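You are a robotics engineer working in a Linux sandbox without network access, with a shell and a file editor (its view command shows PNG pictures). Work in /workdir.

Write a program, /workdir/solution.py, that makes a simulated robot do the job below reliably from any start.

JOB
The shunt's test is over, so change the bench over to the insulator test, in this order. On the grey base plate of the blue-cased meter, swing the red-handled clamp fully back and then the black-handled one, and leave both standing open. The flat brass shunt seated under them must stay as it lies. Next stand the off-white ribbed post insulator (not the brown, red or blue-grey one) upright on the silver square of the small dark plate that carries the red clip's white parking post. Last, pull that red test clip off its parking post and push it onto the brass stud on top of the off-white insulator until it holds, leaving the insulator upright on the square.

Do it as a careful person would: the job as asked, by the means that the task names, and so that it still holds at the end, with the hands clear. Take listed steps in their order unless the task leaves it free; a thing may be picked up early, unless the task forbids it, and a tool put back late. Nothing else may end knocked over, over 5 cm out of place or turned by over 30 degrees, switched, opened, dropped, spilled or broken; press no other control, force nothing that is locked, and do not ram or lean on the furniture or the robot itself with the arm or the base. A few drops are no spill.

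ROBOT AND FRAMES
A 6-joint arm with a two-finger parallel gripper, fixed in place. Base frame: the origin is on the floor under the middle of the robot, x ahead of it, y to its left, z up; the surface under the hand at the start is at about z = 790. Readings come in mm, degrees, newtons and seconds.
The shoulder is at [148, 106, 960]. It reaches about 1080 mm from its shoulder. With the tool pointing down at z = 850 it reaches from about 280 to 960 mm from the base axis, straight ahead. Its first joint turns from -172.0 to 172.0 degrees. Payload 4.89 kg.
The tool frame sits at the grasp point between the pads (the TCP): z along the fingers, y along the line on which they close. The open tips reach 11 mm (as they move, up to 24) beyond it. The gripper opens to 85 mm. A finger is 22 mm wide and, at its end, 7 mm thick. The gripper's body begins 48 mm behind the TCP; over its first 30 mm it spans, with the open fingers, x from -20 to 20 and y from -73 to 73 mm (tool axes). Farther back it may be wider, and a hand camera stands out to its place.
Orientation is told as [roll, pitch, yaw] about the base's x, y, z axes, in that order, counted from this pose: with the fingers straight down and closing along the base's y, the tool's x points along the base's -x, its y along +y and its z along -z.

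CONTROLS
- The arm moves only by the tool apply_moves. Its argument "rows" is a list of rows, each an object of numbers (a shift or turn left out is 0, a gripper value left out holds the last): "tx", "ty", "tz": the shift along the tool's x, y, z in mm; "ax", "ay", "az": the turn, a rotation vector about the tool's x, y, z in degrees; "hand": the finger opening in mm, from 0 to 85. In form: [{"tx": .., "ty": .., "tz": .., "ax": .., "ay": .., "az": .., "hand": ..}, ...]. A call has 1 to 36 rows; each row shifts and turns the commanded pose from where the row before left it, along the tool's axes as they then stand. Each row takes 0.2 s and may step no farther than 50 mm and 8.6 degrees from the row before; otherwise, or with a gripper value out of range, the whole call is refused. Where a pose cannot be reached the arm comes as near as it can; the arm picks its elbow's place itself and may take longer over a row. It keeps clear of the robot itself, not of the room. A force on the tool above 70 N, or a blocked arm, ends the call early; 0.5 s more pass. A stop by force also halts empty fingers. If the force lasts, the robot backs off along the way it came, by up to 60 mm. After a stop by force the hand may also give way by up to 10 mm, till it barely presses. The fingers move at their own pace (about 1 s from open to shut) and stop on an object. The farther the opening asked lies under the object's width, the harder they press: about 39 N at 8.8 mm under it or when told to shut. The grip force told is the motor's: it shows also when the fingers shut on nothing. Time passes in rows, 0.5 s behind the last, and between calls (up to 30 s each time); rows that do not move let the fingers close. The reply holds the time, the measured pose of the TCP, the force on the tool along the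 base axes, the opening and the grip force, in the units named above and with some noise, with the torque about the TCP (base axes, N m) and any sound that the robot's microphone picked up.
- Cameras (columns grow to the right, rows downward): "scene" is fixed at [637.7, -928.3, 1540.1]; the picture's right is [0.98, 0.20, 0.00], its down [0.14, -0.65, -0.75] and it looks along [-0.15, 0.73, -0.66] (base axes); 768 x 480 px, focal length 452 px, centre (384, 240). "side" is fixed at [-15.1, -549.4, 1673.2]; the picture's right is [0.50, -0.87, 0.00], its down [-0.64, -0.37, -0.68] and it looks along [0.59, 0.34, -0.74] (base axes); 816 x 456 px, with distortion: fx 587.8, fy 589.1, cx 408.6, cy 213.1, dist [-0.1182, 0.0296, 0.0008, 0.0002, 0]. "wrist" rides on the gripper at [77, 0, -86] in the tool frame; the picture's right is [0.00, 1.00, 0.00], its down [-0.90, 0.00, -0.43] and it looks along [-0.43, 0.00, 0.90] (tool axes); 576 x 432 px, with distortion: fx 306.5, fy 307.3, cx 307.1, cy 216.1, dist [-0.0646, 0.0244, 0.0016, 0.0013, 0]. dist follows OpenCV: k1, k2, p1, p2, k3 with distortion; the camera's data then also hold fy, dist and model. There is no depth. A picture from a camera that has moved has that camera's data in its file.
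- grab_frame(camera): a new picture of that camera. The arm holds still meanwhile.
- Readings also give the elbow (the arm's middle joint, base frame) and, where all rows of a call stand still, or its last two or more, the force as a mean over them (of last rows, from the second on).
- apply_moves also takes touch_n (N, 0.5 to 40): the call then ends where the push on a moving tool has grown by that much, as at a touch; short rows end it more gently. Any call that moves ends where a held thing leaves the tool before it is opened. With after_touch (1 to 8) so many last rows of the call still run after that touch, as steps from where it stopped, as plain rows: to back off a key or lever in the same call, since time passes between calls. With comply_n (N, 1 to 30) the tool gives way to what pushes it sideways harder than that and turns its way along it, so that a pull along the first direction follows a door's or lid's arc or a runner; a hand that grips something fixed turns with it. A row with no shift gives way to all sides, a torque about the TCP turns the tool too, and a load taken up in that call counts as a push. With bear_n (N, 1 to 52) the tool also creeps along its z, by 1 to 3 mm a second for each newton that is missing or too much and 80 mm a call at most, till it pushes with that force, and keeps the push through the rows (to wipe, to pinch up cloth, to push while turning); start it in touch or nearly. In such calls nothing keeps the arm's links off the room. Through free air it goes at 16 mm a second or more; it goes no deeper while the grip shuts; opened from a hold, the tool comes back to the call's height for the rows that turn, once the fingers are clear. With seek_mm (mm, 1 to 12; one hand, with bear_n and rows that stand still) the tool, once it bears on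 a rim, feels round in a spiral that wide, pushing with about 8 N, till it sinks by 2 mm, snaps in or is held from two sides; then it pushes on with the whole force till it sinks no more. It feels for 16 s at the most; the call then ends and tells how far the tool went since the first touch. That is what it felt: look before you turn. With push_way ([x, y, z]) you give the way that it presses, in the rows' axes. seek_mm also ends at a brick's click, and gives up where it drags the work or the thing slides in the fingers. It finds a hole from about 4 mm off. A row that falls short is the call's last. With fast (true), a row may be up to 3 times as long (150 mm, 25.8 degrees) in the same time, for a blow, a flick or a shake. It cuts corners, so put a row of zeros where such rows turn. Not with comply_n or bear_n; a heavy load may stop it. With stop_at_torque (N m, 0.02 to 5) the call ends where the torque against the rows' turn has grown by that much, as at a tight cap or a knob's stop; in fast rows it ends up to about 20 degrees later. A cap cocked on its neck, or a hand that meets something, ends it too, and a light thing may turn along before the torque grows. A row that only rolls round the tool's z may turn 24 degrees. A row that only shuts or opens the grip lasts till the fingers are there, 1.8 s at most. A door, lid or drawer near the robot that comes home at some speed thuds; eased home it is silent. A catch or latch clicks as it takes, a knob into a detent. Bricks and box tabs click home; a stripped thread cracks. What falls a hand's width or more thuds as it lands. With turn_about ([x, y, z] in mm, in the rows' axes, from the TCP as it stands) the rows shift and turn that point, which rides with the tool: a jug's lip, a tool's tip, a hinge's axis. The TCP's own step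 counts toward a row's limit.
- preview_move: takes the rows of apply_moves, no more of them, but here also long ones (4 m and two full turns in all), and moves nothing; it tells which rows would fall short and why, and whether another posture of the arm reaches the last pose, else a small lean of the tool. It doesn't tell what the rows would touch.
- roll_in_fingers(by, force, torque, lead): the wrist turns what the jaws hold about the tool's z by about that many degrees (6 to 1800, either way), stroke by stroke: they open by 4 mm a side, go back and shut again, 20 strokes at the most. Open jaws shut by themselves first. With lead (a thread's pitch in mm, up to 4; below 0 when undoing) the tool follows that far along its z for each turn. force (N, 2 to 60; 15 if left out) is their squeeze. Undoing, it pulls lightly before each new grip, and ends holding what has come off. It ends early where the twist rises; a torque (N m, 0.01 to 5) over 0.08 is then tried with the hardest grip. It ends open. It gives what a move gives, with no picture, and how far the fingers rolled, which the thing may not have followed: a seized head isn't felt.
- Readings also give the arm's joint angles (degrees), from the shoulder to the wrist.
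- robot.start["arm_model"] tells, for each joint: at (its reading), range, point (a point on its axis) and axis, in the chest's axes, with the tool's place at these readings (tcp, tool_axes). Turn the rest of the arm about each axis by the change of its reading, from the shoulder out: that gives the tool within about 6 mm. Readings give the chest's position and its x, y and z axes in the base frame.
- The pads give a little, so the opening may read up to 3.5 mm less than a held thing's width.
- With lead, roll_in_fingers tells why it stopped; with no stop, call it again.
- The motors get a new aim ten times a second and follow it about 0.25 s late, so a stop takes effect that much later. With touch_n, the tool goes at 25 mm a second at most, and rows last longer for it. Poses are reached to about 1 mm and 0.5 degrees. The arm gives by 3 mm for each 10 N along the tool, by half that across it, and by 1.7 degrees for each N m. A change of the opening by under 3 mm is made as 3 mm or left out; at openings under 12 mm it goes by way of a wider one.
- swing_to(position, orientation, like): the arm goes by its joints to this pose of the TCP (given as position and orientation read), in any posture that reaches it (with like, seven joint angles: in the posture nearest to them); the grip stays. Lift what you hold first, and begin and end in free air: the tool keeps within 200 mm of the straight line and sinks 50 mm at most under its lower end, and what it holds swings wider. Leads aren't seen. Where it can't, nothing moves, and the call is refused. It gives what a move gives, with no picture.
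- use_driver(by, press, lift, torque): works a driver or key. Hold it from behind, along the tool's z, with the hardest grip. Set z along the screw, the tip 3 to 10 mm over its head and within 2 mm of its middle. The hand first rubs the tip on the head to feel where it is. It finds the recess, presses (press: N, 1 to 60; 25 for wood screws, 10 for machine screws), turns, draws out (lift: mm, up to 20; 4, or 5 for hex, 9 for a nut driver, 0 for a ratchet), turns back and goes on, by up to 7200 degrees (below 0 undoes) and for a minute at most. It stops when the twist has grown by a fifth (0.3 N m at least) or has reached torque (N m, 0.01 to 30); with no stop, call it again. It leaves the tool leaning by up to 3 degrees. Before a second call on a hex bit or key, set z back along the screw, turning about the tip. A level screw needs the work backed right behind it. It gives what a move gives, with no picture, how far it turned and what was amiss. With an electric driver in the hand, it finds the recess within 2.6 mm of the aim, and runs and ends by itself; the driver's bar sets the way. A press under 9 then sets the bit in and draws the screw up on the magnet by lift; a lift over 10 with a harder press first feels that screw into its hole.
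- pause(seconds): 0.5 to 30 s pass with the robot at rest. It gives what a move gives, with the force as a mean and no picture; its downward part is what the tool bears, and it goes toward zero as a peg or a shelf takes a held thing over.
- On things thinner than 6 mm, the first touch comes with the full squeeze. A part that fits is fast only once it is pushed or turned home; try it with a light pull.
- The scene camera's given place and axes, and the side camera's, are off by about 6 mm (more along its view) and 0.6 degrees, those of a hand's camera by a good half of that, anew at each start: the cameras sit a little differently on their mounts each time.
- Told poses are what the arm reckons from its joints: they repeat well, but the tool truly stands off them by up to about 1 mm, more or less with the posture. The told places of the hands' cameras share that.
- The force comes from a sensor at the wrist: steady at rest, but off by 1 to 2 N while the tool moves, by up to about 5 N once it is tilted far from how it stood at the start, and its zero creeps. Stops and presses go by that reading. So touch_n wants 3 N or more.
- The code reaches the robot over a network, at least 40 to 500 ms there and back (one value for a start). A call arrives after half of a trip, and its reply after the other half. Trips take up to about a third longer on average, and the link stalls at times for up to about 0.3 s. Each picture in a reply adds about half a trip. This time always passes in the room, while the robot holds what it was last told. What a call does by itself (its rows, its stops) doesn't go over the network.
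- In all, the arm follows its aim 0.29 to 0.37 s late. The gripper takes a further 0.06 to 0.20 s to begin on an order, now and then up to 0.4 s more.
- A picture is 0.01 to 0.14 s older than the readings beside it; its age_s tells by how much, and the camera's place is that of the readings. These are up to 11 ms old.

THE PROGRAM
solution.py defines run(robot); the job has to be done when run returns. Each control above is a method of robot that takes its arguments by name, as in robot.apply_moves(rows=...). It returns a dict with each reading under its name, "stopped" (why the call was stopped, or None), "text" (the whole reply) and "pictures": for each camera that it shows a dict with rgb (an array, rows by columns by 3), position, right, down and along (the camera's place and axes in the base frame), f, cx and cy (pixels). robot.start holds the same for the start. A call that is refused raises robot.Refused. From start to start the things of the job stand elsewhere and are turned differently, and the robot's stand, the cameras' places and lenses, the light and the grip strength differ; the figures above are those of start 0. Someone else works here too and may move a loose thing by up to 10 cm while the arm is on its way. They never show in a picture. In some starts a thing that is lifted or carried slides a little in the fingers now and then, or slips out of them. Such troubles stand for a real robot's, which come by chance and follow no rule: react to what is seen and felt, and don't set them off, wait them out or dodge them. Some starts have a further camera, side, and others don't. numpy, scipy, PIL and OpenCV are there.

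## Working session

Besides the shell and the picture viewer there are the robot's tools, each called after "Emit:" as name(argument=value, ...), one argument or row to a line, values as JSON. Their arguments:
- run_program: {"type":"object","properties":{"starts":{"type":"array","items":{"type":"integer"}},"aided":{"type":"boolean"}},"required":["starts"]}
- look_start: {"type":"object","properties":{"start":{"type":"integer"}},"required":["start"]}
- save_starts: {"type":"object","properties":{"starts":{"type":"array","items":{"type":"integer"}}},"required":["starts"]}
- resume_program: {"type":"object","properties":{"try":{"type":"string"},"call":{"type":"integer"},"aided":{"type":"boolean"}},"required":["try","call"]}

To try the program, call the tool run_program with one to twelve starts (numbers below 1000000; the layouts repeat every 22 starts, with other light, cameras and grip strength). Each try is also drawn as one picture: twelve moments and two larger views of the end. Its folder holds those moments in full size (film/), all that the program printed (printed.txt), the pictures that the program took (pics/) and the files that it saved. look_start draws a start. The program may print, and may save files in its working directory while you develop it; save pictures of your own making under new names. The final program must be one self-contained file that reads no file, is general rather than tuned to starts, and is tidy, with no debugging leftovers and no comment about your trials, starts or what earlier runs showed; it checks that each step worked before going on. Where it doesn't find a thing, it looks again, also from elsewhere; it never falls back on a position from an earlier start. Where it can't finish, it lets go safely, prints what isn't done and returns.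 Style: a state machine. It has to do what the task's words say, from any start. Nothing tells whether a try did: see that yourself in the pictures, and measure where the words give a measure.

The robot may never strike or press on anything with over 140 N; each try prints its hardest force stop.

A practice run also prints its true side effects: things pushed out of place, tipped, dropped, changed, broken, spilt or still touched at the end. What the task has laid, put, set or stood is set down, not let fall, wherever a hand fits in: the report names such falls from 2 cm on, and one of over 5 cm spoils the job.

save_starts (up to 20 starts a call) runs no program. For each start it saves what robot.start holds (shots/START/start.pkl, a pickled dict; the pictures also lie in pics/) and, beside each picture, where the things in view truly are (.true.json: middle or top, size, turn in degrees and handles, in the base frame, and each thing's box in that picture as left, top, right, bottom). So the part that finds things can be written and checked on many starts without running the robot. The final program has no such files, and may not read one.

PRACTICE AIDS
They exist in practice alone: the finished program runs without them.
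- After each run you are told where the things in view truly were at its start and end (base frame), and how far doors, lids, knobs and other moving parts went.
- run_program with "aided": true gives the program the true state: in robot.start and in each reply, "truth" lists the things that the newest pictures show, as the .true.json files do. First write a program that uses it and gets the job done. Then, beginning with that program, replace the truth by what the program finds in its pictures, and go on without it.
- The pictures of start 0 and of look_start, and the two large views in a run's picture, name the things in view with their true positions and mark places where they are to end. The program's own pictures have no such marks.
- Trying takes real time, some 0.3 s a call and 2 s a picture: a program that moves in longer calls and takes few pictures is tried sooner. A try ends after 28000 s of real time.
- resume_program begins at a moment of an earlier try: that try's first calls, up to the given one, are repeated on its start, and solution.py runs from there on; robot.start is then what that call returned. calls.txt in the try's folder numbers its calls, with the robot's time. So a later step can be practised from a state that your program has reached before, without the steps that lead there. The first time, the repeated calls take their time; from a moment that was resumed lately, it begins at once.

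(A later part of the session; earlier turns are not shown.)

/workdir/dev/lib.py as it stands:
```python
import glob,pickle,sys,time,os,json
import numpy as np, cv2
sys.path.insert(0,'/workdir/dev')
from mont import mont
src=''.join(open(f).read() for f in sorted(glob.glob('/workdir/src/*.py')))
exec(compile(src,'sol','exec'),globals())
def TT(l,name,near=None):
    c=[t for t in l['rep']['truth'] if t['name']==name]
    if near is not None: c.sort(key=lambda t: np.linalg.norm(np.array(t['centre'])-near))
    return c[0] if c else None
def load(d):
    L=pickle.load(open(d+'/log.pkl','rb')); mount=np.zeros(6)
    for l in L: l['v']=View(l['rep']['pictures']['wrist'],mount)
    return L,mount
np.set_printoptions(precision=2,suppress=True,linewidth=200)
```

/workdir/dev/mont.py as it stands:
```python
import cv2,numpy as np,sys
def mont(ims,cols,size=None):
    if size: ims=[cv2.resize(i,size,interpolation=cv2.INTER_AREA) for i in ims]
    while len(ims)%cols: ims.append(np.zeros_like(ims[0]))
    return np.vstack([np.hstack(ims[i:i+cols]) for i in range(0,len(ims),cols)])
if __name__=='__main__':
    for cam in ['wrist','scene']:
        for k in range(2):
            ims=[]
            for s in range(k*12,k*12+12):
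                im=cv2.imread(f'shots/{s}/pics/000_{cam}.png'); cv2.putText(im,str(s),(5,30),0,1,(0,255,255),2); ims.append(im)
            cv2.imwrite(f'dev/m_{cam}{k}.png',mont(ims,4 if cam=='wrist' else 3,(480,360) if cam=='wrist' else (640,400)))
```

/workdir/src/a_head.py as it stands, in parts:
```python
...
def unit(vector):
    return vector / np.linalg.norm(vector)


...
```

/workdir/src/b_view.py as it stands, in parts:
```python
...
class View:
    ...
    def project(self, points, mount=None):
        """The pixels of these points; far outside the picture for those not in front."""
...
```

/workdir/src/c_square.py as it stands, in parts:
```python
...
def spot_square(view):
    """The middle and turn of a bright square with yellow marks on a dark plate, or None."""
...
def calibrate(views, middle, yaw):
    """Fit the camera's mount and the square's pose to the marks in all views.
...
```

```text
down 113.6 [627.1, -160.9, 850.3] [-0.1, -0.5, -0.2] e [0. 0. 0.] F [0.4, -0.5, -2.4] gap 60.0 39.2 stopped in row 12: the force on the tool changed by as much as was asked; the commanded pose now lies on the row's line, as far along as the tool got
{'centre': [624.0, -161.0, 847.0], 'tilt': 0, 'yaw': -119.0, 'foot_top_z': [802.0, 892.0]}
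pull 129.7 [604.9, -275.2, 955.2] [-0.1, 0.0, 0.3] e [-0.1 -0.2  0.2] F [0.5, -0.1, -1.1] gap 22.0 39.5 heard: pop
carry 132.5 [623.2, -160.7, 954.4] [-0.1, 0.0, 0.3] e [-0.8  0.3 -0.6] F [0.3, -0.4, -0.9] gap 22.0 39.7
{'centre': [623.0, -160.0, 942.0], 'tilt': 0, 'yaw': -90.0, 'foot_top_z': [913.0, 971.0]}
touch 135.8 [623.7, -161.0, 935.5] [-0.1, 0.0, 0.3] e [0. 0. 0.] F [0.6, -0.4, 0.7] gap 22.0 39.3 stopped in row 12: the force on the tool changed by as much as was asked; the commanded pose now lies on the row's line, as far along as the tool got
push 137.9 [624.2, -160.8, 934.3] [-0.1, 0.0, 0.3] e [0.2 0.2 4.8] F [-0.7, 1.1, 11.4] gap 22.0 39.7 heard: snap
{'centre': [624.0, -161.0, 921.0], 'tilt': 0, 'yaw': -90.0, 'foot_top_z': [892.0, 951.0]}

start 8: the program ran to its end; ended at 140 s after 88 calls; force stops 0; side effects: none; picture: runs/007_start8/film.png
truly, at the start (base frame, mm): micro-ohmmeter left clamp middle [704.0, -300.0, 852.0], turned to -0.0 degrees (shut 0.0, open 80.0); micro-ohmmeter right clamp middle [704.0, -400.0, 852.0], turned to -0.0 degrees (shut 0.0, open 80.0); current shunt middle [710.0, -331.0, 816.0], turned -179.0 degrees; post insulator middle [612.0, 228.0, 835.0], turned 10.0 degrees; earth plate top [675.0, 40.0, 802.0], turned -90.0 degrees; test clip middle [655.0, -75.0, 895.0], turned -90.0 degrees
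truly, at the end (base frame, mm): micro-ohmmeter left clamp middle [783.0, -300.0, 930.0], turned to 80.0 degrees (shut 0.0, open 80.0); micro-ohmmeter right clamp middle [783.0, -400.0, 930.0], turned to 79.9 degrees (shut 0.0, open 80.0); current shunt middle [710.0, -331.0, 816.0], turned -179.0 degrees; post insulator middle [673.0, 39.0, 847.0], turned 14.0 degrees; earth plate top [675.0, 40.0, 802.0], turned -90.0 degrees; test clip middle [673.0, 39.0, 921.0], turned -90.0 degrees; red test lead middle [736.0, -40.0, 847.0]; black earth lead middle [779.0, 145.0, 808.0]; insulation tester range dial middle [912.0, 90.0, 891.0], turned to 0.0 degrees (shut 0.0, open 150.0); insulation tester test button middle [920.0, -10.0, 887.0], slid to -0.0 (shut 0.0, open 3.0); surge arrester middle [726.0, 260.0, 835.0], turned -94.0 degrees; insulation tester middle [962.0, 40.0, 835.0], turned -90.0 degrees; voltage transformer middle [831.0, 320.0, 835.0], turned -87.0 degrees; post insulator middle [626.0, 380.0, 835.0], turned -95.0 degrees; parts tray middle [431.0, 260.0, 812.0], turned -90.0 degrees; post insulator middle [736.0, 380.0, 835.0], turned -90.0 degrees
truly, parts that move: micro-ohmmeter left clamp turns from 0 (shut) to 80 (open) degrees: -0 at the start, -0 to 80 on the way, 80 at the end; micro-ohmmeter right clamp turns from 0 (shut) to 80 (open) degrees: -0 at the start, -0 to 79.9 on the way, 79.9 at the end; insulation tester range dial turns from 0 (shut) to 150 (open) degrees: 0 at the start, 0 to 0 on the way, 0 at the end; insulation tester test button slides from 0 (shut) to 3 (open) mm: -0 at the start, -0 to -0 on the way, -0 at the end; micro-ohmmeter range dial turns from 0 (shut) to 100 (open) degrees: 50 at the start, 50 to 50 on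 the way, 50 at the end; fuse drawer slides from 0 (shut) to 328 (open) mm: 0 at the start, 0 to 0 on the way, 0 at the end; micro-ohmmeter start button slides from 0 (shut) to 3 (open) mm: -0 at the start, -0 to -0 on the way, -0 at the end; fuse checker test button slides from 0 (shut) to 3 (open) mm: -0 at the start, -0 to -0 on the way, -0 at the end
clampA 21.6 [656.6, -349.6, 1013.6] [-0.3, 0.1, 0.1] e [-1.6  0.4  0.8] F [1.4, -0.8, 0.2] gap 85.3 0.1
clampB 23.8 [641.8, -339.5, 1003.6] [0.2, -10.0, -40.1] e [-1.8  0.9  1. ] F [0.5, -0.8, -0.5] gap 85.3 0.0
clampC 26.6 [609.6, -364.9, 995.7] [0.0, -25.1, 19.8] e [-2.3  0.8  1.1] F [1.2, -0.9, -2.2] gap 85.3 0.0
80.0
79.9
ins [612. 228. 835.] {'centre': [612.0, 228.0, 835.0], 'tilt': 0, 'yaw': 10.0, 'foot_top_z': [790.0, 880.0]}
carry 108.1 [675.5, 38.9, 879.8] [0.1, 0.2, -0.3] e [ 0.5 -1.1 -0.2] F [0.8, -0.8, -3.1] gap 58.1 27.3
{'centre': [675.0, 39.0, 873.0], 'tilt': 0, 'yaw': 14.0, 'foot_top_z': [828.0, 918.0]}
down 111.4 [675.7, 39.1, 854.0] [0.1, 0.1, -0.3] e [0. 0. 0.] F [1.4, -1.6, -2.8] gap 58.1 27.3 stopped in row 12: the force on the tool changed by as much as was asked; the commanded pose now lies on the row's line, as far along as the tool got
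{'centre': [675.0, 39.0, 847.0], 'tilt': 0, 'yaw': 14.0, 'foot_top_z': [802.0, 892.0]}
pull 126.3 [655.8, -74.9, 955.0] [-0.2, 0.1, 0.2] e [0.8 0.1 0. ] F [0.7, -1.1, -0.8] gap 21.9 30.8 heard: pop
carry 129.1 [675.3, 39.0, 954.5] [-0.2, 0.1, 0.2] e [ 0.3  0.  -0.5] F [0.1, -0.7, -0.4] gap 21.9 31.0
{'centre': [675.0, 39.0, 941.0], 'tilt': 2, 'yaw': -90.0, 'foot_top_z': [912.0, 971.0]}
touch 132.4 [675.5, 38.9, 935.7] [-0.2, 0.0, 0.2] e [0. 0. 0.] F [1.1, -1.1, 1.0] gap 21.9 30.9 stopped in row 12: the force on the tool changed by as much as was asked; the commanded pose now lies on the row's line, as far along as the tool got
push 135.3 [675.1, 38.7, 934.6] [-0.2, -0.4, 0.2] e [ 0.1 -0.3  7.9] F [0.2, -1.7, 14.9] gap 21.9 30.8 heard: snap
{'centre': [673.0, 39.0, 921.0], 'tilt': 0, 'yaw': -90.0, 'foot_top_z': [892.0, 951.0]}

start 10: the program ran to its end; ended at 143 s after 94 calls; force stops 0; side effects: none; picture: runs/007_start10/film.png
truly, at the start (base frame, mm): micro-ohmmeter left clamp middle [604.0, -450.0, 852.0], turned to -0.0 degrees (shut 0.0, open 80.0); micro-ohmmeter right clamp middle [604.0, -550.0, 852.0], turned to -0.0 degrees (shut 0.0, open 80.0); current shunt middle [622.0, -474.0, 817.0], turned 28.0 degrees; post insulator middle [564.0, 61.0, 835.0], turned 73.0 degrees; earth plate top [575.0, -110.0, 802.0], turned -90.0 degrees; test clip middle [555.0, -225.0, 895.0], turned -90.0 degrees; red test lead middle [663.0, -255.0, 829.0]; insulation tester test button middle [820.0, -160.0, 887.0], slid to -0.0 (shut 0.0, open 3.0); capacitor middle [868.0, -283.0, 1409.0], turned -89.0 degrees; micro-ohmmeter range dial middle [862.0, -435.0, 895.0], turned to 50.0 degrees (shut 0.0, open 100.0); post insulator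 middle [872.0, -393.0, 1405.0], turned -89.0 degrees; capacitor middle [869.0, -197.0, 1409.0], turned -91.0 degrees
truly, at the end (base frame, mm): micro-ohmmeter left clamp middle [683.0, -450.0, 930.0], turned to 80.0 degrees (shut 0.0, open 80.0); micro-ohmmeter right clamp middle [683.0, -550.0, 930.0], turned to 80.0 degrees (shut 0.0, open 80.0); current shunt middle [622.0, -474.0, 817.0], turned 28.0 degrees; post insulator middle [574.0, -110.0, 847.0], turned 80.0 degrees; earth plate top [575.0, -110.0, 802.0], turned -90.0 degrees; test clip middle [574.0, -110.0, 921.0], turned -90.0 degrees; red test lead middle [637.0, -189.0, 847.0]; black earth lead middle [679.0, -6.0, 808.0]; insulation tester range dial middle [812.0, -60.0, 891.0], turned to 0.0 degrees (shut 0.0, open 150.0); insulation tester test button middle [820.0, -160.0, 887.0], slid to -0.0 (shut 0.0, open 3.0); surge arrester middle [650.0, 149.0, 835.0], turned -94.0 degrees; insulation tester middle [862.0, -110.0, 835.0], turned -90.0 degrees; parts tray middle [355.0, 149.0, 812.0], turned -90.0 degrees; voltage transformer middle [755.0, 209.0, 835.0], turned -87.0 degrees; post insulator middle [550.0, 269.0, 835.0], turned -95.0 degrees; post insulator middle [660.0, 269.0, 835.0], turned -90.0 degrees
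truly, parts that move: micro-ohmmeter left clamp turns from 0 (shut) to 80 (open) degrees: -0 at the start, -0 to 80 on the way, 80 at the end; micro-ohmmeter right clamp turns from 0 (shut) to 80 (open) degrees: -0 at the start, -0 to 80 on the way, 80 at the end; insulation tester test button slides from 0 (shut) to 3 (open) mm: -0 at the start, -0 to -0 on the way, -0 at the end; micro-ohmmeter range dial turns from 0 (shut) to 100 (open) degrees: 50 at the start, 50 to 50 on the way, 50 at the end; insulation tester range dial turns from 0 (shut) to 150 (open) degrees: 0 at the start, 0 to 0 on the way, 0 at the end; fuse checker test button slides from 0 (shut) to 3 (open) mm: -0 at the start, -0 to -0 on the way, -0 at the end; micro-ohmmeter start button slides from 0 (shut) to 3 (open) mm: -0 at the start, -0 to -0 on the way, -0 at the end; label printer lid turns from 0 (shut) to 100 (open) degrees: -0 at the start, -0 to -0 on the way, -0 at the end
clampA 20.1 [556.2, -500.1, 1013.2] [0.1, 0.0, -0.1] e [-2.  -0.1  0.4] F [0.2, -0.1, 0.0] gap 85.1 0.0
clampC 24.9 [509.9, -515.2, 994.7] [-0.1, -25.0, 20.0] e [-2.   0.5  0.1] F [-0.7, -0.2, -1.0] gap 85.1 0.1
80.0
80.0
ins [564.  61. 835.] {'centre': [552.0, 113.0, 836.0], 'tilt': 3, 'yaw': 81.0, 'foot_top_z': [789.0, 883.0]}
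MOVED {'centre': [555.0, 119.0, 835.0], 'tilt': 0, 'yaw': 80.0, 'foot_top_z': [790.0, 880.0]}
ins [555. 119. 835.] {'centre': [555.0, 119.0, 835.0], 'tilt': 0, 'yaw': 80.0, 'foot_top_z': [790.0, 880.0]}
carry 110.5 [574.5, -110.8, 881.3] [-0.2, 0.0, 0.0] e [-0.5 -0.8  1.3] F [-0.4, 0.6, -3.2] gap 58.9 37.0
{'centre': [576.0, -111.0, 874.0], 'tilt': 0, 'yaw': 80.0, 'foot_top_z': [829.0, 919.0]}
down 113.9 [575.1, -110.6, 854.1] [-0.2, -0.1, 0.0] e [0. 0. 0.] F [0.1, 0.3, -2.4] gap 58.9 37.1 stopped in row 12: the force on the tool changed by as much as was asked; the commanded pose now lies on the row's line, as far along as the tool got
{'centre': [576.0, -110.0, 847.0], 'tilt': 0, 'yaw': 80.0, 'foot_top_z': [802.0, 892.0]}
pull 128.9 [555.0, -225.3, 953.6] [0.1, -0.1, 0.1] e [ 0.  -0.3 -1.4] F [0.0, 0.2, 0.1] gap 22.0 37.4 heard: pop
carry 131.7 [575.2, -110.3, 955.0] [0.1, -0.1, 0.1] e [-0.8 -0.3  0. ] F [-0.1, 0.0, 0.1] gap 22.0 38.2
{'centre': [576.0, -110.0, 942.0], 'tilt': 4, 'yaw': -90.0, 'foot_top_z': [912.0, 971.0]}
touch 135.0 [575.1, -110.7, 936.3] [0.1, -0.1, 0.1] e [0. 0. 0.] F [0.5, -0.7, 1.0] gap 22.0 37.9 stopped in row 12: the force on the tool changed by as much as was asked; the commanded pose now lies on the row's line, as far along as the tool got
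push 138.9 [576.1, -110.2, 934.8] [0.0, -0.8, 0.1] e [ 0.1 -0.2 10.5] F [-4.4, 1.1, 25.3] gap 22.0 38.3 heard: snap
{'centre': [574.0, -110.0, 921.0], 'tilt': 0, 'yaw': -90.0, 'foot_top_z': [892.0, 951.0]}

start 12: the program ran to its end; ended at 178 s after 88 calls; force stops 0; side effects: none; picture: runs/007_start12/film.png
truly, at the start (base frame, mm): micro-ohmmeter left clamp middle [604.0, -350.0, 852.0], turned to -0.0 degrees (shut 0.0, open 80.0); micro-ohmmeter right clamp middle [604.0, -450.0, 852.0], turned to -0.0 degrees (shut 0.0, open 80.0); current shunt middle [589.0, -362.0, 815.0], turned 149.0 degrees; post insulator middle [515.0, 149.0, 835.0], turned 125.0 degrees; earth plate top [575.0, -10.0, 802.0], turned -90.0 degrees; test clip middle [555.0, -125.0, 895.0], turned -90.0 degrees; fuse checker test button middle [606.0, -645.0, 845.0], slid to -0.0 (shut 0.0, open 3.0)
truly, at the end (base frame, mm): micro-ohmmeter left clamp middle [683.0, -350.0, 930.0], turned to 80.0 degrees (shut 0.0, open 80.0); micro-ohmmeter right clamp middle [683.0, -450.0, 930.0], turned to 80.0 degrees (shut 0.0, open 80.0); current shunt middle [589.0, -362.0, 815.0], turned 149.0 degrees; post insulator middle [575.0, -9.0, 847.0], turned 125.0 degrees; earth plate top [575.0, -10.0, 802.0], turned -90.0 degrees; test clip middle [575.0, -9.0, 921.0], turned -90.0 degrees; red test lead middle [636.0, -88.0, 847.0]; black earth lead middle [679.0, 94.0, 808.0]; insulation tester range dial middle [812.0, 40.0, 891.0], turned to 0.0 degrees (shut 0.0, open 150.0); insulation tester test button middle [820.0, -60.0, 887.0], slid to -0.0 (shut 0.0, open 3.0); surge arrester middle [608.0, 210.0, 835.0], turned -94.0 degrees; insulation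 tester middle [862.0, -10.0, 835.0], turned -90.0 degrees; voltage transformer middle [713.0, 270.0, 835.0], turned -87.0 degrees; post insulator middle [618.0, 330.0, 835.0], turned -90.0 degrees; post insulator middle [508.0, 330.0, 835.0], turned -95.0 degrees; battery pack middle [948.0, -65.0, 898.0], turned -90.0 degrees
truly, parts that move: micro-ohmmeter left clamp turns from 0 (shut) to 80 (open) degrees: -0 at the start, -0 to 80 on the way, 80 at the end; micro-ohmmeter right clamp turns from 0 (shut) to 80 (open) degrees: -0 at the start, -0 to 80 on the way, 80 at the end; fuse checker test button slides from 0 (shut) to 3 (open) mm: -0 at the start, -0 to -0 on the way, -0 at the end; insulation tester test button slides from 0 (shut) to 3 (open) mm: -0 at the start, -0 to -0 on the way, -0 at the end; insulation tester range dial turns from 0 (shut) to 150 (open) degrees: 0 at the start, 0 to 0 on the way, 0 at the end; fuse drawer slides from 0 (shut) to 328 (open) mm: 0 at the start, 0 to 0 on the way, 0 at the end; micro-ohmmeter start button slides from 0 (shut) to 3 (open) mm: -0 at the start, -0 to -0 on the way, -0 at the end; micro-ohmmeter power switch turns from 0 (shut) to 50 (open) degrees: -0 at the start, -0 to -0 on the way, -0 at the end
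clampA 27.8 [556.7, -399.0, 1012.8] [0.0, 0.0, -0.4] e [-1.5  1.  -0. ] F [-0.2, 0.7, -0.8] gap 85.1 0.1
80.0
80.0
ins [515. 149. 835.] {'centre': [515.0, 149.0, 835.0], 'tilt': 0, 'yaw': 125.0, 'foot_top_z': [790.0, 880.0]}
carry 135.8 [574.6, -9.6, 880.9] [-0.3, 0.2, -0.1] e [-0.4  0.4  0.9] F [0.3, 0.8, -4.0] gap 59.6 39.0
{'centre': [575.0, -9.0, 874.0], 'tilt': 0, 'yaw': 125.0, 'foot_top_z': [829.0, 919.0]}
down 140.0 [574.4, -9.3, 853.7] [-0.3, 0.1, -0.1] e [0. 0. 0.] F [0.3, 0.9, -2.6] gap 59.6 39.3 stopped in row 12: the force on the tool changed by as much as was asked; the commanded pose now lies on the row's line, as far along as the tool got
{'centre': [575.0, -9.0, 847.0], 'tilt': 0, 'yaw': 125.0, 'foot_top_z': [802.0, 892.0]}
pull 160.3 [555.3, -125.3, 954.9] [0.1, 0.1, 0.1] e [ 0.3 -0.3 -0.1] F [0.2, 0.6, -1.2] gap 21.8 41.1 heard: pop
carry 163.4 [575.0, -9.5, 954.4] [0.1, 0.1, 0.1] e [ 0.  -0.5 -0.6] F [0.5, -0.4, 0.0] gap 21.8 40.8
{'centre': [575.0, -10.0, 943.0], 'tilt': 0, 'yaw': -90.0, 'foot_top_z': [914.0, 972.0]}
touch 167.9 [575.2, -9.6, 934.8] [0.1, 0.1, 0.1] e [0. 0. 0.] F [0.6, 0.4, 0.4] gap 21.8 40.9 stopped in row 12: the force on the tool changed by as much as was asked; the commanded pose now lies on the row's line, as far along as the tool got
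push 172.1 [575.5, -9.2, 933.7] [0.1, 0.0, 0.1] e [ 0.5 -0.2  7.9] F [-1.6, 1.5, 19.1] gap 21.8 40.8 heard: snap
{'centre': [575.0, -9.0, 921.0], 'tilt': 0, 'yaw': -90.0, 'foot_top_z': [892.0, 951.0]}

start 14: the program ran to its end; ended at 152 s after 90 calls; force stops 0; side effects: none; picture: runs/007_start14/film.png
truly, at the start (base frame, mm): micro-ohmmeter left clamp middle [654.0, -350.0, 852.0], turned to -0.0 degrees (shut 0.0, open 80.0); micro-ohmmeter right clamp middle [654.0, -450.0, 852.0], turned to -0.0 degrees (shut 0.0, open 80.0); current shunt middle [666.0, -434.0, 817.0], turned -85.0 degrees; post insulator middle [563.0, 101.0, 835.0], turned -162.0 degrees; earth plate top [625.0, -10.0, 802.0], turned -90.0 degrees; test clip middle [605.0, -125.0, 895.0], turned -90.0 degrees
truly, at the end (base frame, mm): micro-ohmmeter left clamp middle [733.0, -350.0, 930.0], turned to 79.9 degrees (shut 0.0, open 80.0); micro-ohmmeter right clamp middle [733.0, -450.0, 930.0], turned to 80.0 degrees (shut 0.0, open 80.0); current shunt middle [666.0, -434.0, 817.0], turned -85.0 degrees; post insulator middle [624.0, -11.0, 847.0], turned -162.0 degrees; earth plate top [625.0, -10.0, 802.0], turned -90.0 degrees; test clip middle [624.0, -11.0, 921.0], turned -90.0 degrees; red test lead middle [686.0, -89.0, 847.0]; black earth lead middle [729.0, 95.0, 808.0]; surge arrester middle [700.0, 182.0, 835.0], turned -94.0 degrees; insulation tester range dial middle [862.0, 40.0, 891.0], turned to 0.0 degrees (shut 0.0, open 150.0); insulation tester test button middle [870.0, -60.0, 887.0], slid to -0.0 (shut 0.0, open 3.0); insulation tester middle [912.0, -10.0, 835.0], turned -90.0 degrees; parts tray middle [405.0, 182.0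, 812.0], turned -90.0 degrees; voltage transformer middle [805.0, 242.0, 835.0], turned -87.0 degrees; post insulator middle [600.0, 302.0, 835.0], turned -95.0 degrees; post insulator middle [710.0, 302.0, 835.0], turned -90.0 degrees
truly, parts that move: micro-ohmmeter left clamp turns from 0 (shut) to 80 (open) degrees: -0 at the start, -0 to 79.9 on the way, 79.9 at the end; micro-ohmmeter right clamp turns from 0 (shut) to 80 (open) degrees: -0 at the start, -0 to 80 on the way, 80 at the end; insulation tester range dial turns from 0 (shut) to 150 (open) degrees: 0 at the start, 0 to 0 on the way, 0 at the end; insulation tester test button slides from 0 (shut) to 3 (open) mm: -0 at the start, -0 to -0 on the way, -0 at the end; micro-ohmmeter range dial turns from 0 (shut) to 100 (open) degrees: 50 at the start, 50 to 50 on the way, 50 at the end; micro-ohmmeter start button slides from 0 (shut) to 3 (open) mm: -0 at the start, -0 to -0 on the way, -0 at the end; fuse checker test button slides from 0 (shut) to 3 (open) mm: -0 at the start, -0 to -0 on the way, -0 at the end; micro-ohmmeter power switch turns from 0 (shut) to 50 (open) degrees: -0 at the start, -0 to -0 on the way, -0 at the end
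clampA 22.9 [606.7, -399.6, 1013.1] [0.3, 0.0, -0.2] e [-1.5  0.4  0.3] F [0.1, -0.5, 0.2] gap 85.1 0.1
79.9
80.0
ins [563. 101. 835.] {'centre': [563.0, 101.0, 835.0], 'tilt': 0, 'yaw': -162.0, 'foot_top_z': [790.0, 880.0]}
carry 114.4 [625.7, -10.5, 880.2] [0.0, 0.0, -0.4] e [ 0.7 -0.5  0.2] F [-0.8, 0.0, -2.8] gap 58.7 41.3
{'centre': [624.0, -11.0, 873.0], 'tilt': 0, 'yaw': -162.0, 'foot_top_z': [828.0, 918.0]}
down 118.0 [626.1, -10.3, 853.7] [0.0, -0.1, -0.4] e [0. 0. 0.] F [-0.4, -0.5, -1.5] gap 58.7 40.3 stopped in row 12: the force on the tool changed by as much as was asked; the commanded pose now lies on the row's line, as far along as the tool got
{'centre': [624.0, -11.0, 847.0], 'tilt': 0, 'yaw': -162.0, 'foot_top_z': [802.0, 892.0]}
pull 134.8 [605.5, -125.5, 954.5] [0.1, 0.2, 0.2] e [ 0.5 -0.5 -0.5] F [0.1, -0.6, 0.0] gap 22.1 41.7 heard: pop
carry 137.8 [624.1, -11.1, 954.8] [0.1, 0.2, 0.2] e [ 0.1 -0.1 -0.2] F [-0.9, -0.9, 0.8] gap 22.1 41.8
{'centre': [624.0, -11.0, 943.0], 'tilt': 0, 'yaw': -90.0, 'foot_top_z': [914.0, 972.0]}
touch 141.4 [624.0, -11.5, 934.9] [0.1, 0.2, 0.2] e [0. 0. 0.] F [0.0, -0.9, 1.5] gap 22.1 42.2 stopped in row 12: the force on the tool changed by as much as was asked; the commanded pose now lies on the row's line, as far along as the tool got
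push 147.0 [623.6, -11.4, 933.5] [-0.1, 0.1, 0.2] e [-0.4 -0.4 13.6] F [-6.4, -1.7, 31.1] gap 22.1 42.2 heard: snap
{'centre': [624.0, -11.0, 921.0], 'tilt': 0, 'yaw': -90.0, 'foot_top_z': [892.0, 951.0]}

start 16: the program ran to its end; ended at 135 s after 89 calls; force stops 0; side effects: none; picture: runs/007_start16/film.png
truly, at the start (base frame, mm): micro-ohmmeter left clamp middle [654.0, -450.0, 852.0], turned to -0.0 degrees (shut 0.0, open 80.0); micro-ohmmeter right clamp middle [654.0, -550.0, 852.0], turned to -0.0 degrees (shut 0.0, open 80.0); current shunt middle [671.0, -564.0, 816.0], turned -133.0 degrees; post insulator middle [549.0, 63.0, 835.0], turned 174.0 degrees; earth plate top [625.0, -110.0, 802.0], turned -90.0 degrees; test clip middle [605.0, -225.0, 895.0], turned -90.0 degrees; post insulator middle [544.0, 230.0, 835.0], turned -95.0 degrees; surge arrester middle [644.0, 110.0, 835.0], turned -94.0 degrees; post insulator middle [654.0, 230.0, 835.0], turned -90.0 degrees; parts tray middle [349.0, 110.0, 812.0], turned -90.0 degrees; voltage transformer middle [749.0, 170.0, 835.0], turned -87.0 degrees; black earth lead middle [729.0, -5.0, 808.0]
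truly, at the end (base frame, mm): micro-ohmmeter left clamp middle [733.0, -450.0, 930.0], turned to 79.9 degrees (shut 0.0, open 80.0); micro-ohmmeter right clamp middle [733.0, -550.0, 930.0], turned to 80.0 degrees (shut 0.0, open 80.0); current shunt middle [671.0, -564.0, 816.0], turned -133.0 degrees; post insulator middle [626.0, -111.0, 847.0], turned 174.0 degrees; test clip middle [626.0, -111.0, 921.0], turned -90.0 degrees; red test lead middle [687.0, -190.0, 847.0]; black earth lead middle [729.0, -5.0, 808.0]; insulation tester range dial middle [862.0, -60.0, 891.0], turned to 0.0 degrees (shut 0.0, open 150.0); insulation tester test button middle [870.0, -160.0, 887.0], slid to -0.0 (shut 0.0, open 3.0); surge arrester middle [644.0, 110.0, 835.0], turned -94.0 degrees; insulation tester middle [912.0, -110.0, 835.0], turned -90.0 degrees; voltage transformer middle [749.0, 170.0, 835.0], turned -87.0 degrees; post insulator middle [654.0, 230.0, 835.0], turned -90.0 degrees; post insulator middle [544.0, 230.0, 835.0], turned -95.0 degrees; battery pack middle [998.0, -165.0, 898.0], turned -90.0 degrees; parts tray middle [349.0, 110.0, 812.0], turned -90.0 degrees
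truly, parts that move: micro-ohmmeter left clamp turns from 0 (shut) to 80 (open) degrees: -0 at the start, -0 to 80 on the way, 79.9 at the end; micro-ohmmeter right clamp turns from 0 (shut) to 80 (open) degrees: -0 at the start, -0 to 80 on the way, 80 at the end; insulation tester range dial turns from 0 (shut) to 150 (open) degrees: 0 at the start, 0 to 0 on the way, 0 at the end; insulation tester test button slides from 0 (shut) to 3 (open) mm: -0 at the start, -0 to -0 on the way, -0 at the end; micro-ohmmeter range dial turns from 0 (shut) to 100 (open) degrees: 50 at the start, 50 to 50 on the way, 50 at the end; fuse drawer slides from 0 (shut) to 328 (open) mm: 0 at the start, 0 to 0 on the way, 0 at the end; micro-ohmmeter start button slides from 0 (shut) to 3 (open) mm: -0 at the start, -0 to -0 on the way, -0 at the end; fuse checker test button slides from 0 (shut) to 3 (open) mm: -0 at the start, -0 to -0 on the way, -0 at the end
clampA 19.8 [606.7, -498.5, 1014.4] [0.0, 0.1, -0.1] e [-1.5  1.5  1.6] F [0.3, 0.1, 0.4] gap 85.2 0.1
clampB 22.8 [591.8, -489.6, 1003.1] [-0.2, -10.0, -40.1] e [-1.8  0.8  0.5] F [0.2, 0.3, -0.2] gap 85.2 0.0
clampC 25.3 [559.4, -515.0, 995.9] [-0.1, -25.2, 19.7] e [-2.5  0.7  1.3] F [-1.1, 0.5, -1.1] gap 85.2 0.2
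79.9
80.0
ins [549.  63. 835.] {'centre': [549.0, 63.0, 835.0], 'tilt': 0, 'yaw': 174.0, 'foot_top_z': [790.0, 880.0]}
carry 104.7 [626.6, -111.1, 880.2] [-0.1, -0.2, -0.2] e [ 1.6 -1.1  0.2] F [0.2, 0.2, -3.7] gap 59.5 29.8
{'centre': [625.0, -111.0, 875.0], 'tilt': 0, 'yaw': 174.0, 'foot_top_z': [830.0, 921.0]}
down 107.8 [627.3, -110.8, 852.0] [0.0, -0.2, -0.2] e [0. 0. 0.] F [-0.1, -0.4, -2.2] gap 59.5 29.2 stopped in row 12: the force on the tool changed by as much as was asked; the commanded pose now lies on the row's line, as far along as the tool got
{'centre': [626.0, -111.0, 847.0], 'tilt': 0, 'yaw': 174.0, 'foot_top_z': [802.0, 892.0]}
pull 121.9 [605.1, -224.4, 955.0] [-0.3, 0.0, 0.2] e [0.1 0.6 0. ] F [0.3, -0.4, -0.6] gap 22.1 29.8 heard: pop
carry 124.7 [626.0, -110.5, 954.3] [-0.3, 0.0, 0.2] e [-0.   0.5 -0.7] F [0.3, -0.2, -0.4] gap 22.1 29.7
{'centre': [626.0, -111.0, 941.0], 'tilt': 0, 'yaw': -90.0, 'foot_top_z': [912.0, 970.0]}
touch 127.8 [626.1, -110.9, 935.4] [-0.3, 0.0, 0.2] e [0. 0. 0.] F [0.5, -0.2, 1.3] gap 22.1 29.4 stopped in row 12: the force on the tool changed by as much as was asked; the commanded pose now lies on the row's line, as far along as the tool got
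push 131.6 [626.5, -110.7, 934.4] [-0.3, -0.1, 0.2] e [ 0.5  0.3 11. ] F [-4.8, 1.8, 25.2] gap 22.1 29.6 heard: snap
{'centre': [626.0, -111.0, 921.0], 'tilt': 0, 'yaw': -90.0, 'foot_top_z': [892.0, 951.0]}
```

```bash
cd /workdir; cat > dev/lib2.py <<'E'
from lib import *
def loadcal(d):
    L,mount=load(d); m,y=spot_square(L[0]['v'])
    m,y=calibrate([l['v'] for l in L if l['tag']=='cal'],m,y)
    return L,m,y
def tag(L,t): return [l for l in L if l['tag']==t]
def crop(v,P,w,h,s,curves=(),col=(255,0,255)):
    u=v.project(P); x0,y0=u[0]-w,u[1]-h
    M=np.array([[s,0,-x0*s],[0,s,-y0*s]])
    im=cv2.warpAffine(np.ascontiguousarray(v.rgb[...,::-1]).astype(np.uint8),M,(int(2*w*s),int(2*h*s)),flags=cv2.INTER_CUBIC)
    for c in curves:
        for q in (v.project(c)-[x0,y0])*s: cv2.circle(im,tuple(int(round(k)) for k in q),1,col,-1)
    return im
def ring(c,ax,r,n=28):
    a=unit(np.cross(ax,[0.3,0.9,0.1])); b=np.cross(ax,a); t=np.linspace(0,2*np.pi,n,endpoint=False)
    return c+r*(np.cos(t)[:,None]*a+np.sin(t)[:,None]*b)
E
cat > dev/t2.py <<'E'
from lib2 import *
for d in sorted(glob.glob('runs/00[67]*')):
    L,m,y=loadcal(d); print(d,m-TT(L[0],'earth plate')['top'],round(y,2),L[0]['v'].mount[3:])
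L,m,y=loadcal('runs/006_start13'); P=np.array(TT(L[0],'earth plate')['top']); off=m-P
piv=P+[115,-340,42]+off; h=piv+[-147,0,37]; ax=np.array([-np.cos(np.radians(15)),0,np.sin(np.radians(15))])
ims=[crop(l['v'],h,50,70,3.2,[ring(h+ax*32,ax,9),ring(h-ax*32,ax,9)],(0,255,255)) for l in tag(L,'clampA')+tag(L,'clampB')+tag(L,'clampC')]
c=P+[-20,-115,0]+off; c[2]=off[2]
box=lambda z,a,b: c+np.array([[x,yy,z] for x in np.linspace(-a,a,7) for yy in np.linspace(-b,b,7) if abs(x)==a or abs(yy)==b])
ims+=[crop(l['v'],c+[0,0,885],50,70,3.2,[box(924.5,13,11),box(880,13,11),ring(c+[0,0,866],UP,12)],(0,255,255)) for l in tag(L,'clipA')+tag(L,'clipB')+tag(L,'cal')[3:4]]
f=np.array(TT(tag(L,'ins')[0],'post insulator',P)['centre'])-[0,0,45]+off
f2=np.array(TT(tag(L,'stud')[0],'post insulator',P)['centre'])-[0,0,45]+off
prof=[(90,11),(80,16),(60,30),(40,30),(20,30),(0,28)]
for t,ff in [('insSurvey',f),('ins',f),('stud',f),('stud',f2),('clipB',f2),('clipGrip',f2)]:
    ims.append(crop(tag(L,t)[0]['v'],ff+[0,0,55],70,98,3.2/1.4,[ring(ff+UP*z,UP,r) for z,r in prof],(255,0,255)))
cv2.imwrite('dev/v.png',mont([cv2.resize(i,(320,448)) for i in ims],6))
E
python3 dev/t2.py
```

```text
runs/006_start0 [ 0.41 -0.04  0.78] -0.18 [-1.23 -0.31  2.63]
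runs/006_start13 [-0.51  0.    0.09] -0.21 [-2.06  4.3  -1.87]
runs/006_start4 [-0.3  -0.96 -0.23] -0.02 [-0.86 -1.09 -3.39]
runs/007_start1 [-0.53 -0.46 -0.09] 0.01 [ 1.71 -1.12  0.09]
runs/007_start10 [-0.05 -0.24  0.1 ] -0.09 [  3.43  -0.42 -14.11]
runs/007_start12 [0.46 0.17 0.72] -0.1 [ 0.   -3.   -6.13]
runs/007_start14 [-0.32  0.3  -0.1 ] 0.28 [-0.87  1.1   1.02]
runs/007_start16 [-0.03 -0.08  0.25] -0.16 [ 3.71  1.2  -3.32]
runs/007_start2 [ 0.18 -0.34 -0.18] 0.14 [ 2.37 -3.7  -0.13]
runs/007_start3 [-0.15  0.07  0.19] 0.03 [  1.2    4.32 -10.29]
runs/007_start5 [1.07 1.66 0.61] -0.27 [ 1.85  0.71 -1.12]
runs/007_start7 [ 0.07 -0.64  0.15] -0.11 [ -0.77   1.86 -13.6 ]
runs/007_start8 [-0.36  0.11  0.19] -0.01 [1.97 5.35 6.27]
```

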